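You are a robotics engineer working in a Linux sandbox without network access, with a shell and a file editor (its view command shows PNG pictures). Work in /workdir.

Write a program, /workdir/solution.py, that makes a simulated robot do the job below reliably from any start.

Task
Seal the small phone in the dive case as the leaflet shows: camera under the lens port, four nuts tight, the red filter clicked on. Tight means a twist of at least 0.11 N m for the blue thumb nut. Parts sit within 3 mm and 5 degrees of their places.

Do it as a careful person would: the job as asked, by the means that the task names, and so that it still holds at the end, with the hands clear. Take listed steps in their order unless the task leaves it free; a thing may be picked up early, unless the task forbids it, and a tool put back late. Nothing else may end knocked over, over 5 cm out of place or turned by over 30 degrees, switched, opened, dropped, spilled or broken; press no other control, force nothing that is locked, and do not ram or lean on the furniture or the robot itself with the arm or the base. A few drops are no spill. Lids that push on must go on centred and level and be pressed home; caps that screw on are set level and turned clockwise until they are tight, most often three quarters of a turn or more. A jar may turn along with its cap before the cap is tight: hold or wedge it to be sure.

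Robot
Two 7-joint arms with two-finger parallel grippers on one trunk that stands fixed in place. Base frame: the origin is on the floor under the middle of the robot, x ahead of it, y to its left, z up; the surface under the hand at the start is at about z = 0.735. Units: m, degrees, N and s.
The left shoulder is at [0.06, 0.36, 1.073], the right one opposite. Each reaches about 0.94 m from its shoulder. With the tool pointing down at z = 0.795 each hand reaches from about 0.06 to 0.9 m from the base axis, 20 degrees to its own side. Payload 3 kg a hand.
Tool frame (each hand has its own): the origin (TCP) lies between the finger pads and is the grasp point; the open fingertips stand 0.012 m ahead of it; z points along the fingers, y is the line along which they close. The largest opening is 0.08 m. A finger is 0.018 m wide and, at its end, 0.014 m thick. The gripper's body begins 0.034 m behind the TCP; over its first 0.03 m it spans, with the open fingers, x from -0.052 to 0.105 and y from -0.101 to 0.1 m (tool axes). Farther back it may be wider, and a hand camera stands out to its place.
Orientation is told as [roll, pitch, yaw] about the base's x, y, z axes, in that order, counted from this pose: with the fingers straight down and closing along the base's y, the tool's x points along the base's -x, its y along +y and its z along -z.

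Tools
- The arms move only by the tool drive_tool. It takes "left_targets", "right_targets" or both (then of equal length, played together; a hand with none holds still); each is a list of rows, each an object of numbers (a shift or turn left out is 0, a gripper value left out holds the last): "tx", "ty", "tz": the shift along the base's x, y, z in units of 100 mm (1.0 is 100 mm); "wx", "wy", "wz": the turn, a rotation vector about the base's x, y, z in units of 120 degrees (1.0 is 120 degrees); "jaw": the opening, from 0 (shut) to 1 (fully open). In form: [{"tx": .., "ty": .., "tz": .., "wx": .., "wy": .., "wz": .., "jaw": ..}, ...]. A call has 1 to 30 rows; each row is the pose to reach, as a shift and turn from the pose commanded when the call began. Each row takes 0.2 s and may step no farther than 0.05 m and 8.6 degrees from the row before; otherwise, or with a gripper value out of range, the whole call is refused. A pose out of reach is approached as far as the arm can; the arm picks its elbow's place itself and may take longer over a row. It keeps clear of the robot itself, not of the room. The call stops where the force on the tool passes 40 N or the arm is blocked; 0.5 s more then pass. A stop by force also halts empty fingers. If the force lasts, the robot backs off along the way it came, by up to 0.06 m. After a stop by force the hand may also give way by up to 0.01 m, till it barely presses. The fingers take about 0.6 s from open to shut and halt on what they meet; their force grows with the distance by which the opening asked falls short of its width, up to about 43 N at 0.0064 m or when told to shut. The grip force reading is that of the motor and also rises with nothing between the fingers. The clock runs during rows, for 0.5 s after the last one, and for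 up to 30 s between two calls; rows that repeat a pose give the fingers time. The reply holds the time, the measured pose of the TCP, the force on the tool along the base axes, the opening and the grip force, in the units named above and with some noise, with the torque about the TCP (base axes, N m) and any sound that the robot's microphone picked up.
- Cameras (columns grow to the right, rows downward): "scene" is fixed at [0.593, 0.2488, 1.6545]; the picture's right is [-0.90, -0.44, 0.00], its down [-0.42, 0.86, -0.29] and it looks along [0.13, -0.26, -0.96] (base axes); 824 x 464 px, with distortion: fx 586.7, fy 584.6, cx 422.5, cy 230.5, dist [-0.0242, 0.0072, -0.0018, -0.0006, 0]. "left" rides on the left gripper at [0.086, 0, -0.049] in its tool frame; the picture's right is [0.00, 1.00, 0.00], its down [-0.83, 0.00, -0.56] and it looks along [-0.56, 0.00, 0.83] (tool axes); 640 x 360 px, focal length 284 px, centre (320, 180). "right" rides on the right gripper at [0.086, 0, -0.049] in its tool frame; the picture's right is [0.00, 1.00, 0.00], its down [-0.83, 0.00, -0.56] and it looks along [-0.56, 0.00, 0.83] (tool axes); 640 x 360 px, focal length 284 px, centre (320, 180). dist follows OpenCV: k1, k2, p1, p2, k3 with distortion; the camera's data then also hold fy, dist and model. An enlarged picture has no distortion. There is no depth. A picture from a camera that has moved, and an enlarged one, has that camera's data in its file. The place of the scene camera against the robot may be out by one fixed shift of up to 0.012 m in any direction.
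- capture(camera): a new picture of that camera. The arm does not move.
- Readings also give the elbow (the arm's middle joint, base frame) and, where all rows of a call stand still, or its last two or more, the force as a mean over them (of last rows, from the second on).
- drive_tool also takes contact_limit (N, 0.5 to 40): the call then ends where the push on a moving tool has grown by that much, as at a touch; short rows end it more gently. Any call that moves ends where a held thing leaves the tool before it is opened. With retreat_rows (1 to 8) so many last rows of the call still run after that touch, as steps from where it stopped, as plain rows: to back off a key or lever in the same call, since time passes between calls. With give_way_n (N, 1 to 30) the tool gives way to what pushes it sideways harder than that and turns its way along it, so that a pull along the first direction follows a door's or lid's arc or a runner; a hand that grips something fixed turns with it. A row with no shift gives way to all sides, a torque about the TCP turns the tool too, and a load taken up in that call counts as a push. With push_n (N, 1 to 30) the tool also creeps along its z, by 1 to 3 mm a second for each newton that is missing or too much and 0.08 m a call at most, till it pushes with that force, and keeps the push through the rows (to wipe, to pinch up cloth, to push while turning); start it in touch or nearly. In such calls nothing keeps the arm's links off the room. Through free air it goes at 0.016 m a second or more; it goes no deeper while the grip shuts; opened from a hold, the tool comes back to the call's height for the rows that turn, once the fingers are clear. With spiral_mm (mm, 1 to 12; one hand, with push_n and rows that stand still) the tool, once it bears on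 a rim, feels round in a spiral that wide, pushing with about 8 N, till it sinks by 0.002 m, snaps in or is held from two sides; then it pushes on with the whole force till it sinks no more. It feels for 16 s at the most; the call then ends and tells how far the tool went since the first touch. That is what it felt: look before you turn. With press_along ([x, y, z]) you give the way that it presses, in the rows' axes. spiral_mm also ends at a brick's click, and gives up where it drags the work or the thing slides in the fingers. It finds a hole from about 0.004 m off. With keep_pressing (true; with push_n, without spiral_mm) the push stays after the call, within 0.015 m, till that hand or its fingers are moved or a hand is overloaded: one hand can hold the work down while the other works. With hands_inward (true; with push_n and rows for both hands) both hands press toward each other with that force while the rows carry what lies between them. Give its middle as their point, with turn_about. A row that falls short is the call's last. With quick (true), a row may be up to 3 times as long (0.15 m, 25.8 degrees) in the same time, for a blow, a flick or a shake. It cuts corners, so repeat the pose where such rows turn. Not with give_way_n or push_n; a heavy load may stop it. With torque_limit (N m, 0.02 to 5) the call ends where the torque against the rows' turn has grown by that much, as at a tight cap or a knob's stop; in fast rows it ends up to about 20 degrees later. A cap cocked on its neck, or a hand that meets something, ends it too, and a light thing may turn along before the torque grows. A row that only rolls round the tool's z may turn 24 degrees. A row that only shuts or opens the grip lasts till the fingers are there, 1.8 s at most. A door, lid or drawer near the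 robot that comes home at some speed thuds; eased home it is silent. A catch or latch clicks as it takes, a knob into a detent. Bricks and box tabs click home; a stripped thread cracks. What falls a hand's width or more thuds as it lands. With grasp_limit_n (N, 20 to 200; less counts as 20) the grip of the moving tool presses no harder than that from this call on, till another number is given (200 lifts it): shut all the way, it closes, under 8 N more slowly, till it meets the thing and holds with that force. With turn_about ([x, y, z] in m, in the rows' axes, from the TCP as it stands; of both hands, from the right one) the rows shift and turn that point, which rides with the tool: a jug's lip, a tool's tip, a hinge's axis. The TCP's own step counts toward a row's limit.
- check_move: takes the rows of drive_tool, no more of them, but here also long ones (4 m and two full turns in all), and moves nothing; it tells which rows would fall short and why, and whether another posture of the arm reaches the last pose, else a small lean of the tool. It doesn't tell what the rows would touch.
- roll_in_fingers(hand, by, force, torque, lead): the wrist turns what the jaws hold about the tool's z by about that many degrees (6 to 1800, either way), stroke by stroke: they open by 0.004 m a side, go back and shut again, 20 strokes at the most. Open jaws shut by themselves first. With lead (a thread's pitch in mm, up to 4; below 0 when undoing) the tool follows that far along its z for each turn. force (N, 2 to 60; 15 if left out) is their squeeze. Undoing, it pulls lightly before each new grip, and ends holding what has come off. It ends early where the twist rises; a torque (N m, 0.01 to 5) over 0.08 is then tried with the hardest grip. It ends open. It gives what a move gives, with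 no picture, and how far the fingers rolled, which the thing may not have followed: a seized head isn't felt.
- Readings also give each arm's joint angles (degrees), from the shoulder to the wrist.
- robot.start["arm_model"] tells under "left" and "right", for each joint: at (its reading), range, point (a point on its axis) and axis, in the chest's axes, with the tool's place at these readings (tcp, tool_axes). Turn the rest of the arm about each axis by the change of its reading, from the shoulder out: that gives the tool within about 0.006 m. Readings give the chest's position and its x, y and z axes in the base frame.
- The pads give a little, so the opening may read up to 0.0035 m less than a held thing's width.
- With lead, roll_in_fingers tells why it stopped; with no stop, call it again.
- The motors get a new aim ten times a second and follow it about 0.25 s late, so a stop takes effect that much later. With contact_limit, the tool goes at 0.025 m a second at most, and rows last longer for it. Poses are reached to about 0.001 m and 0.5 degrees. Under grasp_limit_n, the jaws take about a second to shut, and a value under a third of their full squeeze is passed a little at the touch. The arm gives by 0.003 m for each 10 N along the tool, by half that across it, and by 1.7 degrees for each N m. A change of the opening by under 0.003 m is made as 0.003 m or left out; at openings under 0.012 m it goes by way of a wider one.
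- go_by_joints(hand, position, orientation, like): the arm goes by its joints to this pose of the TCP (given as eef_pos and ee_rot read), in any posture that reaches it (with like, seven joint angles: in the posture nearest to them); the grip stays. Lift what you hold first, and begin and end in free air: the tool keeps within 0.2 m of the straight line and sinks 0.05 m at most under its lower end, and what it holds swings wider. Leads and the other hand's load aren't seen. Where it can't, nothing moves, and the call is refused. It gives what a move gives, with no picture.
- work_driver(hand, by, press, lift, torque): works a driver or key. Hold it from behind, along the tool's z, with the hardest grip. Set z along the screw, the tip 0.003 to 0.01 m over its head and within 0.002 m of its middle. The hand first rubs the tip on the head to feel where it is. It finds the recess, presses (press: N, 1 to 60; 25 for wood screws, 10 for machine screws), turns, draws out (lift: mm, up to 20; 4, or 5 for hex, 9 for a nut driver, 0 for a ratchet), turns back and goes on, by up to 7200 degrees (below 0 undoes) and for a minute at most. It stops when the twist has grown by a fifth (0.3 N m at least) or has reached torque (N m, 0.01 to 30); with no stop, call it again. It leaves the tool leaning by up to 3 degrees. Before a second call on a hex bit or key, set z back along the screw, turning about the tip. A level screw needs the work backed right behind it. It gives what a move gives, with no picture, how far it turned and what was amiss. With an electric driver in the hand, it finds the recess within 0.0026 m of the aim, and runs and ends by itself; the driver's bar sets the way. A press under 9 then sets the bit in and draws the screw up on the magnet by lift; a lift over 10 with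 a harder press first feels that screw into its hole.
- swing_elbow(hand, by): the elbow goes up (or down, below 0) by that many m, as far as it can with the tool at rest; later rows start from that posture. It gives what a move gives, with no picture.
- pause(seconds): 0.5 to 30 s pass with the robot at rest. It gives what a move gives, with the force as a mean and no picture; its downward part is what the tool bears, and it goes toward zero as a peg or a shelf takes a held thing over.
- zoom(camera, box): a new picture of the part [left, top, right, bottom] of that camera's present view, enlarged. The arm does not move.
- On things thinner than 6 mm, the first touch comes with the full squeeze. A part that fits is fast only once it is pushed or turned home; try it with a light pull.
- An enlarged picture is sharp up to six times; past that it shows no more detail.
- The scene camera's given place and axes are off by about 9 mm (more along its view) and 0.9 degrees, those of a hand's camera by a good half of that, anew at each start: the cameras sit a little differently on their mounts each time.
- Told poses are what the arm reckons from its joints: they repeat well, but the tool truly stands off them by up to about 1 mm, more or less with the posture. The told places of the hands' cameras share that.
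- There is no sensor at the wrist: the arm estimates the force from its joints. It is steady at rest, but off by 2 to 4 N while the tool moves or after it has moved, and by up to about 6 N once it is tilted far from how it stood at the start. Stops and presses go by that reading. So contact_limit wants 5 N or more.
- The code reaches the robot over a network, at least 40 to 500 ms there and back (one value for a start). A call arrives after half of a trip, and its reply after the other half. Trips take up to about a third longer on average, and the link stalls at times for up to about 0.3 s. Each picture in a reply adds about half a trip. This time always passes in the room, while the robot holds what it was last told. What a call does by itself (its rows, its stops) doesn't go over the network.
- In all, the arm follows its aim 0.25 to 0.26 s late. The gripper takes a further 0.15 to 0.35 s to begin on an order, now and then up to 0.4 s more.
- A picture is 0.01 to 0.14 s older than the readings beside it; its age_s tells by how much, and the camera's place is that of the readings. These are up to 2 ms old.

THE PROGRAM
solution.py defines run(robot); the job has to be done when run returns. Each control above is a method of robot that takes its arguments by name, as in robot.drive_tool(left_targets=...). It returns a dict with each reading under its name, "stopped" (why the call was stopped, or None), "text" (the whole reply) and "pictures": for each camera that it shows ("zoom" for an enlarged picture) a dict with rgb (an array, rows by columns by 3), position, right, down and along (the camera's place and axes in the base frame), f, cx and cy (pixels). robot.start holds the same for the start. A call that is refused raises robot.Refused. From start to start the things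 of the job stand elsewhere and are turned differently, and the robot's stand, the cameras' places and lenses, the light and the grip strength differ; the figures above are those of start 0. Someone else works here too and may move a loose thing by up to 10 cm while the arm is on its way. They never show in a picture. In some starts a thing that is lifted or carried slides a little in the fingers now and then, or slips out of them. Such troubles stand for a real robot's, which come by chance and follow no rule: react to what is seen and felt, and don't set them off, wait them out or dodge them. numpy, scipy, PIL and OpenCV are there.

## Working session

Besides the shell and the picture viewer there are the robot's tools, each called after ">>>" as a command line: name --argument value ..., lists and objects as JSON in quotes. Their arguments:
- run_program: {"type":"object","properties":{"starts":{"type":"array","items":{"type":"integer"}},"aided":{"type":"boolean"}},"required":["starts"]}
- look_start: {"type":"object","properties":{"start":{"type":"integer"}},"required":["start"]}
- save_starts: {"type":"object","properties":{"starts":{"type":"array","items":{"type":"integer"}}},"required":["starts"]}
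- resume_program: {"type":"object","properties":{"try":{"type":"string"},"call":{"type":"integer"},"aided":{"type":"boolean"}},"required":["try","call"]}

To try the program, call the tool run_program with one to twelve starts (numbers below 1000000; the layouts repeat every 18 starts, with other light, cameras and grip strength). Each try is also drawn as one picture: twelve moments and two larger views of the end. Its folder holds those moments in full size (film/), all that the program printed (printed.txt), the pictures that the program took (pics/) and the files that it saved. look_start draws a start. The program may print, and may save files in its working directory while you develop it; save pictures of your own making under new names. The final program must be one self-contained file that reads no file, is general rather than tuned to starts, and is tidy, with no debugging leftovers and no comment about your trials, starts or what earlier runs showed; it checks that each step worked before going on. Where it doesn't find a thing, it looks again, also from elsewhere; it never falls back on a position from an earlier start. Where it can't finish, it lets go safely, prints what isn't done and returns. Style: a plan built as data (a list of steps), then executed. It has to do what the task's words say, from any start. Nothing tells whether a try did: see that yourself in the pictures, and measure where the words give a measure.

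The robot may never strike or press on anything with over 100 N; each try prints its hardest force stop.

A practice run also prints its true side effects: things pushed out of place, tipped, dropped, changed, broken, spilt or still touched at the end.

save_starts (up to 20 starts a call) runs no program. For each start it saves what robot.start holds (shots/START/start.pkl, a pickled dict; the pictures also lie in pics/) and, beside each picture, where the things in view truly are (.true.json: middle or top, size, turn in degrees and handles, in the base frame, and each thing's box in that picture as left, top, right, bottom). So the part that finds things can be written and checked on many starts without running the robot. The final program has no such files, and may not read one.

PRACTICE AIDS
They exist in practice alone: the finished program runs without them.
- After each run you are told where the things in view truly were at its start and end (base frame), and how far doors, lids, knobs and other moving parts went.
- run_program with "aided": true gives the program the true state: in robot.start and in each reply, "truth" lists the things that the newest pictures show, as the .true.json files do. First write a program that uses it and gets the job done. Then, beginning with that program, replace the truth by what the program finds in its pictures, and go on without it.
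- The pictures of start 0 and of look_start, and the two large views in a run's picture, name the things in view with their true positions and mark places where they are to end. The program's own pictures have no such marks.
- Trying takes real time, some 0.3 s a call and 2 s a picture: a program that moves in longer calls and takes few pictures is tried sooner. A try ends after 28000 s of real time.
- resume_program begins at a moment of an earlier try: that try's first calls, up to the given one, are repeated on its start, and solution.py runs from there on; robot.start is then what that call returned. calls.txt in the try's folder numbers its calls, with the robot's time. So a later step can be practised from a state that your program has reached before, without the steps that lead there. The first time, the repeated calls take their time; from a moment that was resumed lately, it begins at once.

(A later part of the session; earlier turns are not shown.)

>>> run_program --starts '[1,7,4,6,8,10,14,17]'

```text
start 1: the program ran to its end; ended at 1843 s after 795 calls; force stops 0; side effects: none; picture: runs/029_start1/film.png
truly, at the start (base frame, m): dive housing middle [0.749, -0.046, 0.756], turned -89.0 degrees; small teal phone middle [0.764, 0.064, 0.745], turned -75.0 degrees; clear housing lid middle [0.755, -0.268, 0.75], turned -167.0 degrees; blue thumb nut middle [0.691, 0.165, 0.746], turned -104.0 degrees; blue thumb nut middle [0.803, 0.214, 0.746], turned -12.0 degrees; blue thumb nut middle [0.61, 0.018, 0.746], turned 9.0 degrees; blue thumb nut middle [0.888, 0.056, 0.743], turned 82.0 degrees; red lens filter middle [0.642, 0.218, 0.746], turned -156.0 degrees; dive case board middle [0.741, -0.046, 0.738], turned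 -89.0 degrees
truly, at the end (base frame, m): dive housing middle [0.477, 0.069, 0.75], turned 180.0 degrees; small teal phone middle [0.477, 0.061, 0.743], turned 180.0 degrees; clear housing lid middle [0.478, 0.061, 0.76], turned 180.0 degrees; blue thumb nut middle [0.439, 0.134, 0.761], turned -156.0 degrees; blue thumb nut middle [0.515, 0.134, 0.761], turned -32.0 degrees; blue thumb nut middle [0.514, -0.012, 0.761], turned -156.0 degrees; blue thumb nut middle [0.438, -0.012, 0.761], turned 149.0 degrees; red lens filter middle [0.477, 0.017, 0.764], turned -146.0 degrees
e twist at the wrist rose to the torque asked for']
[ 1691.8 c717 p173]    roll_in_fingers ['fingers rolled: 1.0', 'strokes: 2', 'stopped: the twist at the wrist rose to the torque asked for']
[ 1711.8 c722 p173]    roll_in_fingers ['fingers rolled: 2.0', 'strokes: 2', 'stopped: the twist at the wrist rose to the torque asked for']
[ 1734.6 c729 p173]    roll_in_fingers ['fingers rolled: 1.0', 'strokes: 2', 'stopped: the twist at the wrist rose to the torque asked for']
[ 1757.9 c736 p173]    roll_in_fingers ['fingers rolled: 1.0', 'strokes: 2', 'stopped: the twist at the wrist rose to the torque asked for']
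[ 1772.0 c743 p173] == 17 set the filter on the port  (real 907 s, table 734.3)
[ 1779.3 c749 p175]   fit filter q 0.70 [641.6 217.5 746. ] yaw 64.8 tilt 16.3 | d [-1.1  0.8 -0.7] 
[ 1787.1 c755 p176]   fit filter q 0.67 [641.3 217.9 745.9] yaw 65.1 tilt 16.3 | d [-0.3  0.3 -0.1] 
[ 1791.8 c757 p176]    feel left 16.0 short 0.0 F [-0.9  1.4  0.1] gap 0.047
[ 1795.3 c759 p176]   grasp filter left cost 0.3 final True lean 16 yaw -99 stretch 0.517 open 47 gap 34.0 grip 24.6 held [-0.1  0.   8.8] 0
[ 1799.2 c762 p177]   fit filter q 0.80 [476.2  17.8 810.8] yaw -90.3 tilt 0.7 | d [ 0.  -0.6  0.7] 
[ 1799.2 c763 p178]   fit housing q 0.97 [476.3  61.1 735.2] yaw -90.3 tilt 0.1 | d [ 0.3 -0.8  1.2] 
[ 1805.9 c766 p178]    feel left 12.0 short 1.7 F [-1.2  1.9  1.4] gap 0.034
[ 1817.2 c777 p182]   fit housing q 0.91 [476.7  61.5 735.2] yaw -90.3 tilt 0.2 | d [ 0.3  0.4 -0. ] 
[ 1817.2 c777 p182]   fit filter q 0.76 [476.9  17.2 765.7] yaw -139.9 tilt 0.6 | d [ 0.   0.1 -0.8] 
[ 1817.2 c777 p182]   measured filter [44.3  0.5 30.5] yaw -49.5 tilt 0.6
[ 1817.2 c777 p182] == 18 click the filter on  (real 928 s, table 734.3)
[ 1822.2 c780 p183]   fit housing q 1.00 [476.4  61.3 735.3] yaw -90.3 tilt 0.1 | d [-0.2 -0.3  0.1] 
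[ 1826.8 c782 p183]    feel left 10.0 short 4.0 F [-0.4  0.8 -0.7] gap 0.0
[ 1828.9 c783 p183]    drive_tool ['heard: snap']
[ 1828.9 c783 p183]    press 15 {} moved [ 0.  -0.2 -1.4] snap
[ 1838.8 c793 p187]   fit housing q 0.91 [476.9  61.5 735.3] yaw -90.4 tilt 0.3 | d [0.4 0.2 0. ] 
[ 1838.8 c793 p187]   fit filter q 0.80 [477.1  16.9 764.6] yaw -133.3 tilt 1.0 | d [ 0.4 -0.1 -1.2] 
[ 1838.8 c793 p187]   measured filter [44.6  0.5 29.3] yaw -42.9 tilt 1.0
[ 1838.8 c793 p187] == 19 draw the hands back  (real 937 s, table 734.3)
Done: the phone is sealed in, four nuts are tight and the filter is clicked on.
[ 1843.1 c795 p187] end real 938 s

start 7: the program ran to its end; ended at 1562 s after 695 calls; force stops 0; side effects: none; picture: runs/029_start7/film.png
truly, at the start (base frame, m): dive housing middle [0.65, -0.011, 0.756], turned -93.0 degrees; small teal phone middle [0.681, 0.141, 0.745], turned 91.0 degrees; clear housing lid middle [0.686, -0.207, 0.75], turned 147.0 degrees; blue thumb nut middle [0.533, 0.072, 0.746], turned 127.0 degrees; blue thumb nut middle [0.512, 0.031, 0.746], turned 70.0 degrees; blue thumb nut middle [0.526, 0.232, 0.746], turned 157.0 degrees; blue thumb nut middle [0.784, 0.01, 0.744], turned -109.0 degrees; red lens filter middle [0.524, 0.163, 0.747], turned 35.0 degrees; dive case board middle [0.642, -0.01, 0.738], turned -93.0 degrees; dive case leaflet middle [0.941, -0.022, 0.868], turned -82.0 degrees
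truly, at the end (base frame, m): dive housing middle [0.422, 0.036, 0.75], turned -180.0 degrees; small teal phone middle [0.422, 0.029, 0.743], turned -180.0 degrees; clear housing lid middle [0.422, 0.029, 0.76], turned -180.0 degrees; blue thumb nut middle [0.384, 0.101, 0.761], turned -176.0 degrees; blue thumb nut middle [0.46, -0.044, 0.761], turned 31.0 degrees; blue thumb nut middle [0.46, 0.102, 0.761], turned 104.0 degrees; blue thumb nut middle [0.384, -0.045, 0.761], turned -169.0 degrees; red lens filter middle [0.422, -0.015, 0.764], turned 43.0 degrees
e twist at the wrist rose to the torque asked for']
[ 1420.7 c617 p147]    roll_in_fingers ['fingers rolled: 2.0', 'strokes: 2', 'stopped: the twist at the wrist rose to the torque asked for']
[ 1442.3 c623 p147]    roll_in_fingers ['fingers rolled: 28.0', 'strokes: 2', 'stopped: the twist at the wrist rose to the torque asked for']
[ 1462.8 c629 p147]    roll_in_fingers ['fingers rolled: 1.0', 'strokes: 2', 'stopped: the twist at the wrist rose to the torque asked for']
[ 1483.4 c635 p147]    roll_in_fingers ['fingers rolled: 2.0', 'strokes: 2', 'stopped: the twist at the wrist rose to the torque asked for']
[ 1496.7 c642 p147] == 17 set the filter on the port  (real 803 s, table 734.6)
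[ 1503.7 c648 p149]   fit filter q 0.82 [523.  163.5 747.2] yaw 52.4 tilt 1.7 | d [-0.6 -0.7  0.1] 
[ 1509.5 c654 p150]   fit filter q 0.83 [523.2 163.1 747.2] yaw 51.8 tilt 0.0 | d [ 0.2 -0.4  0. ] 
[ 1513.8 c656 p150]    feel left 16.0 short 0.0 F [-0.4 -0.5  3.8] gap 0.0473
[ 1516.8 c658 p150]   grasp filter left cost 0.0 final True lean 0 yaw -98 stretch 0.430 open 47 gap 34.2 grip 26.2 held [-0.1  0.   8.8] 0
[ 1520.0 c661 p151]   fit filter q 0.82 [421.4 -14.4 811.6] yaw -89.7 tilt 1.0 | d [-0.7 -0.3  0.4] 
[ 1520.0 c662 p152]   fit housing q 0.98 [421.3  28.7 735.1] yaw -89.8 tilt 0.1 | d [ 0.2 -0.4  0.3] 
[ 1524.5 c664 p152]    feel left 12.0 short 0.0 F [-1.5 -0.4  5.7] gap 0.0342
[ 1534.7 c675 p156]   fit housing q 0.94 [421.4  29.2 735. ] yaw -89.8 tilt 0.2 | d [ 0.1  0.5 -0.1] 
[ 1534.7 c675 p156]   fit filter q 0.80 [421.9 -14.  765.3] yaw -77.3 tilt 1.4 | d [-0.2  0.5 -1. ] 
[ 1534.7 c675 p156]   measured filter [43.3  0.4 30.3] yaw 12.5 tilt 1.4
[ 1534.7 c675 p156] == 18 click the filter on  (real 826 s, table 734.6)
[ 1541.6 c679 p157]   fit housing q 0.89 [422.2  29.4 734.4] yaw -89.4 tilt 0.1 | d [ 0.8  0.2 -0.6] 
[ 1546.3 c682 p157]    feel right 10.0 short 5.6 F [-1.4 -0.3  0.2] gap 0.0
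[ 1548.3 c683 p157]    drive_tool ['heard: snap']
[ 1548.3 c683 p157]    press 15 {} moved [ 0.   0.1 -1.2] snap
[ 1557.2 c693 p161]   fit housing q 0.95 [422.3  29.7 734.4] yaw -89.4 tilt 0.3 | d [ 0.1  0.3 -0. ] 
[ 1557.2 c693 p161]   fit filter q 0.78 [422.9 -13.4 763.8] yaw -40.4 tilt 1.4 | d [-0.1  0.5 -0.8] 
[ 1557.2 c693 p161]   measured filter [43.1  0.2 29.4] yaw 49.0 tilt 1.4
[ 1557.2 c693 p161] == 19 draw the hands back  (real 841 s, table 734.6)
Done: the phone is sealed in, four nuts are tight and the filter is clicked on.
[ 1561.8 c695 p161] end real 843 s

start 4: the program ran to its end; ended at 1800 s after 757 calls; force stops 0; side effects: none; picture: runs/029_start4/film.png
truly, at the start (base frame, m): dive housing middle [0.629, -0.085, 0.756], turned 100.0 degrees; small teal phone middle [0.696, 0.066, 0.745], turned -91.0 degrees; clear housing lid middle [0.638, -0.301, 0.75], turned -91.0 degrees; blue thumb nut middle [0.556, 0.183, 0.746], turned 50.0 degrees; blue thumb nut middle [0.645, 0.012, 0.746], turned 34.0 degrees; blue thumb nut middle [0.693, 0.165, 0.746], turned 15.0 degrees; blue thumb nut middle [0.803, 0.124, 0.746], turned 158.0 degrees; red lens filter middle [0.55, 0.06, 0.747], turned 28.0 degrees; dive case board middle [0.679, -0.063, 0.738], turned -91.0 degrees; dive case leaflet middle [0.975, 0.058, 0.868], turned -78.0 degrees
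truly, at the end (base frame, m): dive housing middle [0.424, -0.002, 0.75], turned 175.0 degrees; small teal phone middle [0.423, -0.009, 0.743], turned 174.0 degrees; clear housing lid middle [0.423, -0.009, 0.76], turned 174.0 degrees; blue thumb nut middle [0.392, 0.067, 0.761], turned 93.0 degrees; blue thumb nut middle [0.454, -0.085, 0.761], turned -94.0 degrees; blue thumb nut middle [0.468, 0.06, 0.761], turned -105.0 degrees; blue thumb nut middle [0.378, -0.078, 0.761], turned 145.0 degrees; red lens filter middle [0.419, -0.053, 0.764], turned 84.0 degrees
 the twist at the wrist rose to the torque asked for']
[ 1641.1 c679 p161]    roll_in_fingers ['fingers rolled: 0.0', 'strokes: 2', 'stopped: the twist at the wrist rose to the torque asked for']
[ 1662.5 c684 p161]    roll_in_fingers ['fingers rolled: 28.0', 'strokes: 2', 'stopped: the twist at the wrist rose to the torque asked for']
[ 1686.8 c691 p161]    roll_in_fingers ['fingers rolled: 0.0', 'strokes: 2', 'stopped: the twist at the wrist rose to the torque asked for']
[ 1708.9 c697 p161]    roll_in_fingers ['fingers rolled: 2.0', 'strokes: 2', 'stopped: the twist at the wrist rose to the torque asked for']
[ 1723.6 c704 p161] == 17 set the filter on the port  (real 889 s, table 734.6)
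[ 1731.1 c710 p163]   fit filter q 0.83 [549.9  59.7 747.1] yaw 44.0 tilt 0.4 | d [-1.1  0.9  0. ] 
[ 1739.1 c716 p164]   fit filter q 0.83 [549.8  59.7 747.1] yaw 43.8 tilt 0.0 | d [-0.1  0.1  0. ] 
[ 1744.0 c718 p164]    feel left 16.0 short 0.0 F [-0.4 -0.7  0. ] gap 0.0471
[ 1747.7 c720 p164]   grasp filter left cost 0.0 final True lean 0 yaw -151 stretch 0.499 open 47 gap 34.3 grip 24.4 held [-0.4  0.   8.5] 0
[ 1752.0 c723 p165]   fit filter q 0.90 [417.7 -54.3 812.2] yaw -95.2 tilt 0.4 | d [-0.4 -0.5  0.8] 
[ 1752.0 c724 p166]   fit housing q 1.00 [422.5  -9.5 735. ] yaw -95.2 tilt 0.0 | d [0.3 0.2 0.4] 
[ 1757.2 c726 p166]    feel left 12.0 short 0.0 F [-0.6  1.3  0.1] gap 0.0343
[ 1769.1 c737 p170]   fit housing q 0.93 [422.6  -9.1 735.2] yaw -95.3 tilt 0.1 | d [0.1 0.4 0.2] 
[ 1769.1 c737 p170]   fit filter q 0.74 [418.1 -52.9 765.7] yaw -142.1 tilt 2.8 | d [-0.2  0.6 -0.5] 
[ 1769.1 c737 p170]   measured filter [44.  -0.4 30.5] yaw -46.8 tilt 2.8
[ 1769.1 c737 p170] == 18 click the filter on  (real 916 s, table 734.6)
[ 1777.0 c741 p171]   fit housing q 0.88 [423.  -10.4 734.3] yaw -95.2 tilt 0.1 | d [ 0.4 -1.3 -0.9] 
[ 1782.6 c744 p171]    feel right 10.0 short 5.2 F [-0.5 -0.6 -1. ] gap 0.0
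[ 1784.7 c745 p171]    drive_tool ['heard: snap']
[ 1784.7 c745 p171]    press 15 {} moved [ 0.   0.  -1.2] snap
[ 1795.5 c755 p175]   fit housing q 0.93 [423.4 -10.3 734.3] yaw -95.2 tilt 0.1 | d [ 0.4  0.  -0. ] 
[ 1795.5 c755 p175]   fit filter q 0.80 [419.  -53.8 763.6] yaw 73.7 tilt 2.6 | d [ 0.4  0.4 -1.2] 
[ 1795.5 c755 p175]   measured filter [43.7 -0.5 29.3] yaw 168.9 tilt 2.6
[ 1795.5 c755 p175] == 19 draw the hands back  (real 927 s, table 734.6)
Done: the phone is sealed in, four nuts are tight and the filter is clicked on.
[ 1800.2 c757 p175] end real 928 s

start 6: the program ran to its end; ended at 1884 s after 793 calls; force stops 0; side effects: none; picture: runs/029_start6/film.png
truly, at the start (base frame, m): dive housing middle [0.556, -0.005, 0.756], turned 110.0 degrees; small teal phone middle [0.634, 0.119, 0.745], turned -89.0 degrees; clear housing lid middle [0.615, -0.204, 0.75], turned -21.0 degrees; blue thumb nut middle [0.736, 0.239, 0.746], turned -90.0 degrees; blue thumb nut middle [0.528, 0.158, 0.746], turned -94.0 degrees; blue thumb nut middle [0.575, 0.182, 0.746], turned -145.0 degrees; blue thumb nut middle [0.784, 0.077, 0.74], turned -25.0 degrees; red lens filter middle [0.626, 0.257, 0.746], turned 126.0 degrees; dive case board middle [0.622, -0.012, 0.738], turned -89.0 degrees; dive case leaflet middle [0.914, 0.048, 0.868], turned -88.0 degrees
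truly, at the end (base frame, m): dive housing middle [0.418, 0.038, 0.75], turned 179.0 degrees; small teal phone middle [0.418, 0.031, 0.743], turned 179.0 degrees; clear housing lid middle [0.418, 0.031, 0.76], turned 179.0 degrees; blue thumb nut middle [0.457, 0.103, 0.761], turned 146.0 degrees; blue thumb nut middle [0.455, -0.043, 0.761], turned -136.0 degrees; blue thumb nut middle [0.381, 0.104, 0.761], turned -112.0 degrees; blue thumb nut middle [0.379, -0.042, 0.761], turned -57.0 degrees; red lens filter middle [0.417, -0.013, 0.764], turned 118.0 degrees
: 2', 'stopped: the twist at the wrist rose to the torque asked for']
[ 1739.4 c718 p177]    roll_in_fingers ['fingers rolled: 2.0', 'strokes: 2', 'stopped: the twist at the wrist rose to the torque asked for']
[ 1762.5 c725 p177]    roll_in_fingers ['fingers rolled: 1.0', 'strokes: 2', 'stopped: the twist at the wrist rose to the torque asked for']
[ 1785.2 c731 p177]    roll_in_fingers ['fingers rolled: 27.0', 'strokes: 2', 'stopped: the twist at the wrist rose to the torque asked for']
[ 1799.7 c738 p177] == 17 set the filter on the port  (real 943 s, table 734.2)
[ 1807.8 c744 p179]   fit filter q 0.68 [625.8 256.4 745.4] yaw 63.7 tilt 14.7 | d [-0.4  0.7 -1.3] 
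[ 1816.1 c750 p180]   fit filter q 0.77 [625.9 256.1 745.5] yaw 63.8 tilt 14.7 | d [ 0.1 -0.3  0.1] 
[ 1821.0 c752 p180]    feel left 16.0 short 0.0 F [ 1.1 -2.6 -1. ] gap 0.047
[ 1824.8 c754 p180]   grasp filter left cost 0.2 final True lean 15 yaw -85 stretch 0.488 open 47 gap 34.0 grip 23.8 held [-0.2 -0.   8.6] 0
[ 1829.3 c757 p181]   fit filter q 0.85 [416.8 -14.4 811.6] yaw -90.3 tilt 0.3 | d [ 0.  -0.6  1.5] 
[ 1829.3 c758 p182]   fit housing q 0.94 [417.9  30.  735.9] yaw -91.0 tilt 0.0 | d [ 1.2 -0.1  2.2] 
[ 1836.4 c761 p182]    feel left 12.0 short 1.1 F [ 0.6 -1.7  0.5] gap 0.034
[ 1848.4 c772 p186]   fit housing q 0.89 [418.3  30.4 735.7] yaw -91.0 tilt 0.0 | d [ 0.4  0.3 -0.2] 
[ 1848.4 c772 p186]   fit filter q 0.80 [417.1 -12.8 766.2] yaw -130.6 tilt 2.2 | d [-0.1  0.5 -1. ] 
[ 1848.4 c772 p186]   measured filter [43.2 -0.4 30.5] yaw -39.6 tilt 2.2
[ 1848.4 c772 p186] == 18 click the filter on  (real 964 s, table 734.2)
[ 1857.1 c776 p187]   fit housing q 0.97 [417.4  29.3 733.4] yaw -90.5 tilt 0.1 | d [-0.9 -1.  -2.3] 
[ 1861.8 c778 p187]    feel right 10.0 short 5.9 F [ 0.9 -1.7  5.9] gap 0.0
[ 1863.9 c779 p187]    press 15 {} moved [ 0.1  0.1 -0.3] 
[ 1866.1 c780 p187]    press 20 {} moved [ 0.1  0.  -0.2] 
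[ 1868.3 c781 p187]    drive_tool ['heard: snap']
[ 1868.3 c781 p187]    press 25 {} moved [-0.5 -0.3 -0.9] snap
[ 1878.5 c791 p191]   fit housing q 0.94 [417.5  29.5 733.4] yaw -90.4 tilt 0.2 | d [ 0.1  0.2 -0. ] 
[ 1878.5 c791 p191]   fit filter q 0.82 [417.1 -13.6 762.6] yaw 138.0 tilt 3.8 | d [ 0.4  0.3 -1.3] 
[ 1878.5 c791 p191]   measured filter [43.2 -0.1 29.2] yaw -131.6 tilt 3.8
[ 1878.5 c791 p191] == 19 draw the hands back  (real 977 s, table 734.2)
Done: the phone is sealed in, four nuts are tight and the filter is clicked on.
[ 1883.4 c793 p191] end real 979 s

start 8: the program ran to its end; ended at 1936 s after 846 calls; force stops 0; side effects: none; picture: runs/029_start8/film.png
truly, at the start (base frame, m): dive housing middle [0.715, -0.022, 0.756], turned -84.0 degrees; small teal phone middle [0.682, 0.187, 0.745], turned 10.0 degrees; clear housing lid middle [0.663, -0.228, 0.75], turned -166.0 degrees; blue thumb nut middle [0.555, -0.038, 0.746], turned 35.0 degrees; blue thumb nut middle [0.707, 0.075, 0.746], turned 161.0 degrees; blue thumb nut middle [0.573, 0.22, 0.74], turned -124.0 degrees; blue thumb nut middle [0.793, 0.158, 0.74], turned 127.0 degrees; red lens filter middle [0.621, 0.081, 0.747], turned -31.0 degrees; dive case board middle [0.668, -0.067, 0.738], turned -84.0 degrees
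truly, at the end (base frame, m): dive housing middle [0.442, 0.02, 0.75], turned 171.0 degrees; small teal phone middle [0.44, 0.013, 0.743], turned 172.0 degrees; clear housing lid middle [0.441, 0.013, 0.76], turned 172.0 degrees; blue thumb nut middle [0.467, -0.066, 0.761], turned 107.0 degrees; blue thumb nut middle [0.489, 0.079, 0.761], turned -1.0 degrees; blue thumb nut middle [0.414, 0.09, 0.761], turned -49.0 degrees; blue thumb nut middle [0.392, -0.054, 0.761], turned 91.0 degrees; red lens filter middle [0.435, -0.031, 0.764], turned 14.0 degrees
78.4 c768 p190]    roll_in_fingers ['fingers rolled: 2.0', 'strokes: 2', 'stopped: the twist at the wrist rose to the torque asked for']
[ 1798.2 c773 p190]    roll_in_fingers ['fingers rolled: 2.0', 'strokes: 2', 'stopped: the twist at the wrist rose to the torque asked for']
[ 1820.2 c779 p190]    roll_in_fingers ['fingers rolled: 2.0', 'strokes: 2', 'stopped: the twist at the wrist rose to the torque asked for']
[ 1843.0 c786 p190]    roll_in_fingers ['fingers rolled: 2.0', 'strokes: 2', 'stopped: the twist at the wrist rose to the torque asked for']
[ 1857.5 c793 p190] == 17 set the filter on the port  (real 952 s, table 734.1)
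[ 1865.3 c799 p192]   fit filter q 0.76 [620.9  80.9 746.5] yaw -114.1 tilt 4.0 | d [ 0.3 -0.3 -0.1] 
[ 1873.4 c805 p193]   fit filter q 0.82 [620.9  81.1 746.5] yaw -114.4 tilt 0.0 | d [0.  0.2 0. ] 
[ 1878.6 c807 p193]    feel left 16.0 short 0.0 F [ 2.1  0.8 -1.4] gap 0.0468
[ 1882.1 c809 p193]   grasp filter left cost 0.0 final True lean 0 yaw -144 stretch 0.550 open 47 gap 34.3 grip 26.4 held [0.3 0.  8.9] 0
[ 1886.0 c812 p194]   fit filter q 0.82 [433.7 -32.4 810.3] yaw -98.3 tilt 1.5 | d [-0.3 -1.1 -0.7] 
[ 1886.0 c813 p195]   fit housing q 0.99 [440.4  12.6 733.9] yaw -98.8 tilt 0.0 | d [ 1.1 -0.3 -0.2] 
[ 1891.5 c815 p195]    feel left 12.0 short 0.0 F [2.  0.6 0.4] gap 0.0343
[ 1903.2 c826 p199]   fit housing q 0.92 [440.3  12.7 734.3] yaw -98.8 tilt 0.1 | d [-0.   0.1  0.3] 
[ 1903.2 c826 p199]   fit filter q 0.79 [434.  -30.7 764.5] yaw -136.6 tilt 2.1 | d [-0.   0.4 -0.7] 
[ 1903.2 c826 p199]   measured filter [43.8  0.4 30.3] yaw -37.8 tilt 2.1
[ 1903.2 c826 p199] == 18 click the filter on  (real 971 s, table 734.1)
[ 1911.5 c830 p200]   fit housing q 0.88 [438.4  12.  733.9] yaw -98.6 tilt 0.1 | d [-1.9 -0.6 -0.3] 
[ 1916.2 c832 p200]    feel right 10.0 short 5.1 F [ 0.6 -0.1  2.1] gap 0.0
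[ 1918.3 c833 p200]    press 15 {} moved [ 0.2 -0.1 -0.5] 
[ 1920.5 c834 p200]    drive_tool ['heard: snap']
[ 1920.5 c834 p200]    press 20 {} moved [-0.3 -0.1 -0.8] snap
[ 1931.1 c844 p204]   fit housing q 0.92 [438.8  11.7 733.6] yaw -98.6 tilt 0.3 | d [ 0.4 -0.3 -0.4] 
[ 1931.1 c844 p204]   fit filter q 0.80 [432.8 -31.5 762.9] yaw -43.5 tilt 1.3 | d [ 0.5 -0.1 -1.3] 
[ 1931.1 c844 p204]   measured filter [43.7  0.5 29.3] yaw 55.1 tilt 1.3
[ 1931.1 c844 p204] == 19 draw the hands back  (real 983 s, table 734.1)
Done: the phone is sealed in, four nuts are tight and the filter is clicked on.
[ 1935.9 c846 p204] end real 984 s

start 10: the program ran to its end; ended at 1654 s after 732 calls; force stops 0; side effects: none; picture: runs/029_start10/film.png
truly, at the start (base frame, m): dive housing middle [0.669, 0.019, 0.756], turned -108.0 degrees; small teal phone middle [0.604, 0.168, 0.745], turned 105.0 degrees; clear housing lid middle [0.608, -0.169, 0.75], turned -139.0 degrees; blue thumb nut middle [0.536, -0.011, 0.746], turned 121.0 degrees; blue thumb nut middle [0.744, 0.233, 0.746], turned -35.0 degrees; blue thumb nut middle [0.675, 0.237, 0.746], turned -32.0 degrees; blue thumb nut middle [0.783, 0.184, 0.743], turned 119.0 degrees; red lens filter middle [0.496, 0.176, 0.745], turned -81.0 degrees; dive case board middle [0.64, 0.005, 0.738], turned -90.0 degrees; dive case leaflet middle [0.939, -0.043, 0.868], turned -98.0 degrees
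truly, at the end (base frame, m): dive housing middle [0.427, 0.013, 0.75], turned 178.0 degrees; small teal phone middle [0.427, 0.005, 0.743], turned 178.0 degrees; clear housing lid middle [0.427, 0.005, 0.76], turned 178.0 degrees; blue thumb nut middle [0.462, -0.069, 0.761], turned -158.0 degrees; blue thumb nut middle [0.467, 0.077, 0.761], turned -149.0 degrees; blue thumb nut middle [0.391, 0.08, 0.761], turned -113.0 degrees; blue thumb nut middle [0.386, -0.066, 0.761], turned 91.0 degrees; red lens filter middle [0.425, -0.039, 0.764], turned -171.0 degrees
d: the twist at the wrist rose to the torque asked for']
[ 1506.0 c653 p151]    roll_in_fingers ['fingers rolled: 45.0', 'strokes: 2']
[ 1527.8 c659 p151]    roll_in_fingers ['fingers rolled: 2.0', 'strokes: 2', 'stopped: the twist at the wrist rose to the torque asked for']
[ 1549.0 c665 p151]    roll_in_fingers ['fingers rolled: 10.0', 'strokes: 2', 'stopped: the twist at the wrist rose to the torque asked for']
[ 1571.3 c672 p151]    roll_in_fingers ['fingers rolled: 10.0', 'strokes: 2', 'stopped: the twist at the wrist rose to the torque asked for']
[ 1584.8 c679 p151] == 17 set the filter on the port  (real 851 s, table 734.6)
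[ 1591.7 c685 p153]   fit filter q 0.70 [494.9 176.  745.9] yaw 74.9 tilt 14.1 | d [-1.9  0.4 -1.2] 
[ 1597.8 c691 p154]   fit filter q 0.81 [495.2 175.2 745.9] yaw 71.9 tilt 14.1 | d [ 0.3 -0.8  0.1] 
[ 1602.2 c693 p154]    feel left 16.0 short 0.0 F [-0.4 -0.1  1.3] gap 0.0469
[ 1605.9 c695 p154]   grasp filter left cost 0.2 final True lean 14 yaw -1 stretch 0.367 open 47 gap 33.9 grip 21.8 held [0.1 0.  8.6] 0
[ 1610.4 c698 p155]   fit filter q 0.89 [423.5 -39.9 811.5] yaw -92.5 tilt 1.4 | d [-0.8  0.1  0.3] 
[ 1610.4 c699 p156]   fit housing q 0.99 [425.4   4.6 735.4] yaw -92.0 tilt 0.2 | d [-0.3  0.1  0.4] 
[ 1615.0 c701 p156]    feel left 12.0 short 0.0 F [-0.6 -0.2  5.5] gap 0.0339
[ 1625.4 c712 p160]   fit housing q 0.94 [425.7   4.7 735.4] yaw -92.0 tilt 0.3 | d [0.4 0.2 0.1] 
[ 1625.4 c712 p160]   fit filter q 0.80 [424.3 -40.2 765.9] yaw -145.1 tilt 1.5 | d [ 0.2 -0.2 -0.7] 
[ 1625.4 c712 p160]   measured filter [45.   0.1 30.5] yaw -53.1 tilt 1.5
[ 1625.4 c712 p160] == 18 click the filter on  (real 882 s, table 734.6)
[ 1632.4 c716 p161]   fit housing q 0.90 [426.8   5.8 734.4] yaw -92.6 tilt 0.1 | d [ 1.   1.1 -1. ] 
[ 1636.5 c718 p161]    feel right 10.0 short 4.8 F [ 0.4 -1.2  1.8] gap 0.0
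[ 1638.5 c719 p161]    press 15 {} moved [ 0.4  0.3 -0.4] 
[ 1640.5 c720 p161]    drive_tool ['heard: snap']
[ 1640.5 c720 p161]    press 20 {} moved [-0.4 -0.2 -0.7] snap
[ 1649.5 c730 p165]   fit housing q 0.85 [426.9   5.8 734.1] yaw -92.5 tilt 0.5 | d [ 0.1 -0.  -0.3] 
[ 1649.5 c730 p165]   fit filter q 0.83 [425.  -38.7 763.2] yaw -47.2 tilt 1.9 | d [ 0.1  0.5 -1.6] 
[ 1649.5 c730 p165]   measured filter [44.5  0.1 29.1] yaw 45.3 tilt 1.9
[ 1649.5 c730 p165] == 19 draw the hands back  (real 897 s, table 734.6)
Done: the phone is sealed in, four nuts are tight and the filter is clicked on.
[ 1653.5 c732 p165] end real 898 s

start 14: the program ran to its end; ended at 1586 s after 702 calls; force stops 0; side effects: none; picture: runs/029_start14/film.png
truly, at the start (base frame, m): dive housing middle [0.51, 0.02, 0.756], turned -151.0 degrees; small teal phone middle [0.688, 0.132, 0.745], turned -93.0 degrees; clear housing lid middle [0.665, -0.263, 0.75], turned -147.0 degrees; blue thumb nut middle [0.656, -0.021, 0.746], turned -53.0 degrees; blue thumb nut middle [0.665, 0.227, 0.746], turned -171.0 degrees; blue thumb nut middle [0.701, 0.213, 0.746], turned -116.0 degrees; blue thumb nut middle [0.77, 0.21, 0.745], turned -48.0 degrees; red lens filter middle [0.617, 0.248, 0.747], turned 63.0 degrees; dive case board middle [0.637, -0.014, 0.738], turned -88.0 degrees; dive case leaflet middle [0.919, -0.03, 0.868], turned -87.0 degrees
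truly, at the end (base frame, m): dive housing middle [0.424, -0.013, 0.75], turned 174.0 degrees; small teal phone middle [0.423, -0.021, 0.743], turned 175.0 degrees; clear housing lid middle [0.424, -0.021, 0.76], turned 174.0 degrees; blue thumb nut middle [0.454, -0.097, 0.761], turned -24.0 degrees; blue thumb nut middle [0.393, 0.056, 0.761], turned 110.0 degrees; blue thumb nut middle [0.469, 0.048, 0.761], turned 95.0 degrees; blue thumb nut middle [0.378, -0.09, 0.761], turned -106.0 degrees; red lens filter middle [0.419, -0.065, 0.764], turned 51.0 degrees
]; lid [424. -20.]; nut [455. -96.]; nut [392.  57.]; nut [468.  50.]; nut [379. -89.]; filter [672. 307.]
[ 1509.8 c646 p148]   fit housing q 0.96 [424.2 -20.1 734.4] yaw -95.6 tilt 0.4 | d [ 0.7 -0.8 -1.1] 
[ 1518.2 c653 p150]   fit filter q 0.78 [675.4 307.4 741.5] yaw 112.3 tilt 1.3 | d [ 3.2  0.3 -5.9] 
[ 1525.2 c659 p151]   fit filter q 0.87 [675.  307.4 741.5] yaw 113.5 tilt 0.0 | d [-0.4  0.   0. ] 
[ 1529.7 c661 p151]    feel left 16.0 short 0.0 F [-0.8  1.3  1.6] gap 0.047
[ 1533.5 c663 p151]   grasp filter left cost -0.6 final True lean 0 yaw -128 stretch 0.542 open 47 gap 33.9 grip 21.6 held [0.3 0.  8.6] 0
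[ 1537.8 c666 p152]   fit filter q 0.88 [419.9 -64.5 811.2] yaw -96.0 tilt 0.3 | d [-0.5 -0.4  0.2] 
[ 1537.8 c667 p153]   fit housing q 0.99 [423.  -20.7 735.2] yaw -95.2 tilt 0.2 | d [-1.2 -0.6  0.8] 
[ 1542.0 c669 p153]    feel left 12.0 short 8.3 F [-0.2  0.5  2.6] gap 0.0339
[ 1544.0 c670 p153]    press 8 {} moved [ 0.  -0.1 -0.4] 
[ 1546.7 c671 p153]    drive_tool ["left joints allow a turn about the tool's z of: [200.0, -200.0]", 'the left tool went since the first touch: [-0.0009, 0.0, -0.006]', 'stopped in row 7 (left hand): it sank and bears again, or is held from two sides; the commanded pose is now the measured one']
[ 1546.7 c671 p153]    press 8 {'spiral_mm': 3} moved [-0.7 -0.1 -6.1] 
[ 1557.4 c682 p157]   fit housing q 0.89 [422.6 -21.  735. ] yaw -95.3 tilt 0.3 | d [-0.4 -0.3 -0.1] 
[ 1557.4 c682 p157]   fit filter q 0.78 [418.7 -64.9 765.7] yaw -134.1 tilt 2.7 | d [-0.6  0.1 -0.6] 
[ 1557.4 c682 p157]   measured filter [44.1  0.1 30.7] yaw -38.7 tilt 2.7
[ 1557.4 c682 p157] == 18 click the filter on  (real 828 s, table 734.9)
[ 1564.4 c686 p158]   fit housing q 0.90 [424.3 -20.9 735.1] yaw -95.6 tilt 0.1 | d [1.6 0.1 0.1] 
[ 1568.2 c688 p158]    feel right 10.0 short 4.6 F [-2.3  1.3  1.2] gap 0.0
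[ 1570.3 c689 p158]    press 15 {} moved [ 0.3  0.5 -0.4] 
[ 1572.3 c690 p158]    drive_tool ['heard: snap']
[ 1572.3 c690 p158]    press 20 {} moved [ 0.1 -0.1 -1. ] snap
[ 1582.0 c700 p162]   fit housing q 0.95 [424.1 -20.5 735. ] yaw -95.5 tilt 0.2 | d [-0.2  0.3 -0.1] 
[ 1582.0 c700 p162]   fit filter q 0.75 [419.9 -64.2 764.6] yaw 150.1 tilt 1.5 | d [-0.2  0.6 -1.2] 
[ 1582.0 c700 p162]   measured filter [43.9  0.  29.6] yaw -114.3 tilt 1.5
[ 1582.0 c700 p162] == 19 draw the hands back  (real 843 s, table 734.9)
Done: the phone is sealed in, four nuts are tight and the filter is clicked on.
[ 1586.0 c702 p162] end real 844 s

start 17: the program ran to its end; ended at 2784 s after 1362 calls; force stops 2, the hardest at 40 N; side effects: none; picture: runs/029_start17/film.png
truly, at the start (base frame, m): dive housing middle [0.52, 0.012, 0.756], turned 86.0 degrees; small teal phone middle [0.694, -0.018, 0.745], turned 9.0 degrees; clear housing lid middle [0.618, -0.22, 0.75], turned 17.0 degrees; blue thumb nut middle [0.617, 0.221, 0.746], turned 28.0 degrees; blue thumb nut middle [0.512, 0.216, 0.746], turned -88.0 degrees; blue thumb nut middle [0.775, 0.269, 0.744], turned -48.0 degrees; blue thumb nut middle [0.768, 0.184, 0.746], turned -118.0 degrees; red lens filter middle [0.699, 0.182, 0.747], turned 130.0 degrees; dive case board middle [0.64, 0.005, 0.738], turned -90.0 degrees
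truly, at the end (base frame, m): dive housing middle [0.423, -0.009, 0.75], turned 178.0 degrees; small teal phone middle [0.423, -0.017, 0.743], turned 178.0 degrees; clear housing lid middle [0.423, -0.018, 0.76], turned 177.0 degrees; blue thumb nut middle [0.388, 0.058, 0.761], turned -68.0 degrees; blue thumb nut middle [0.458, -0.091, 0.761], turned -142.0 degrees; blue thumb nut middle [0.382, -0.088, 0.761], turned -15.0 degrees; blue thumb nut middle [0.464, 0.054, 0.761], turned 100.0 degrees; red lens filter middle [0.571, 0.006, 0.747], turned -77.0 degrees
p309]   fit housing q 0.99 [421.2 -14.3 734.4] yaw -93.5 tilt 0.0 | d [-0.5  0.  -1.4] 
[ 2639.4 c1291 p309]    feel left 12.0 short 8.4 F [-0.9  3.9  0.4] gap 0.0342
[ 2641.5 c1292 p309]    press 8 {} moved [ 0.2 -0.2  0. ] 
[ 2658.4 c1293 p309]    drive_tool ["left joints allow a turn about the tool's z of: [200.0, -210.0]", 'the left tool went since the first touch: [0.003, 0.0006, -0.0008]', 'stops so far: 2, the hardest at 40 N']
[ 2658.4 c1293 p309]    press 8 {'spiral_mm': 3} moved [ 3.   0.4 -0.7] 
Setback at 'set the filter on the port': the filter does not go in
[ 2670.4 c1299 p309]    feel left 24.0 short 0.0 F [-1.4  4.3  3.5] gap 0.0342
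[ 2674.2 c1301 p309]   put filter [570.3   5.4 748.2] yaw -30.0 tilt 1.1 lean 0
[ 2701.5 c1321 p317]   board q 0.74
[ 2701.5 c1321 p317]   board [640.4   5.5 735.3] yaw -0.0 tilt 0.0 | housing [421. -14.]; phone [421. -14.]; lid [422. -15.]; nut [455. -89.]; nut [388.  61.]; nut [464.  56.]; nut [379. -85.]; nut [776. 264.]; filter [571.   3.]
[ 2710.3 c1327 p319]   fit housing q 0.93 [424.6 -14.9 735.7] yaw -93.6 tilt 0.6 | d [ 3.4 -0.6  1.3] 
[ 2721.3 c1334 p321]   fit filter q 0.82 [570.4   5.3 747. ] yaw 23.9 tilt 2.8 | d [-1.1  2.6 -0.9] 
[ 2727.7 c1340 p322]   fit filter q 0.83 [570.2   5.2 747. ] yaw 25.2 tilt 0.0 | d [-0.2 -0.1  0. ] 
[ 2732.6 c1342 p322]    feel left 16.0 short 0.0 F [-1.4  2.4 -0.5] gap 0.047
[ 2736.7 c1344 p322]   grasp filter left cost -0.7 final True lean 0 yaw -81 stretch 0.545 open 47 gap 34.2 grip 21.8 held [0.3 0.  8.4] 0
[ 2740.4 c1347 p323]   fit filter q 0.81 [422.8 -58.7 813. ] yaw -93.5 tilt 2.0 | d [-0.3  0.3  0.7] 
[ 2740.4 c1348 p324]   fit housing q 0.99 [424.2 -15.1 734.6] yaw -92.0 tilt 0.0 | d [-0.5 -0.2 -1.1] 
[ 2745.8 c1350 p324]    feel left 12.0 short 8.6 F [-0.2  2.5 -2.1] gap 0.0342
[ 2747.9 c1351 p324]    press 8 {} moved [ 0.3 -0.2 -0.1] 
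[ 2764.8 c1352 p324]    drive_tool ["left joints allow a turn about the tool's z of: [210.0, -200.0]", 'the left tool went since the first touch: [-0.0027, -0.0022, -0.0007]', 'stops so far: 2, the hardest at 40 N']
[ 2764.8 c1352 p324]    press 8 {'spiral_mm': 3} moved [-2.7 -2.3 -0.4] 
Setback at 'set the filter on the port': the filter does not go in
[ 2775.6 c1358 p324]    feel left 24.0 short 0.0 F [-2.1  4.1  3.4] gap 0.0342
[ 2779.2 c1360 p324]   put filter [570.4   5.5 748.5] yaw -29.9 tilt 2.2 lean 0
Not done: set the filter on the port; click the filter on; draw the hands back
[ 2783.6 c1362 p324] end real 1413 s
```

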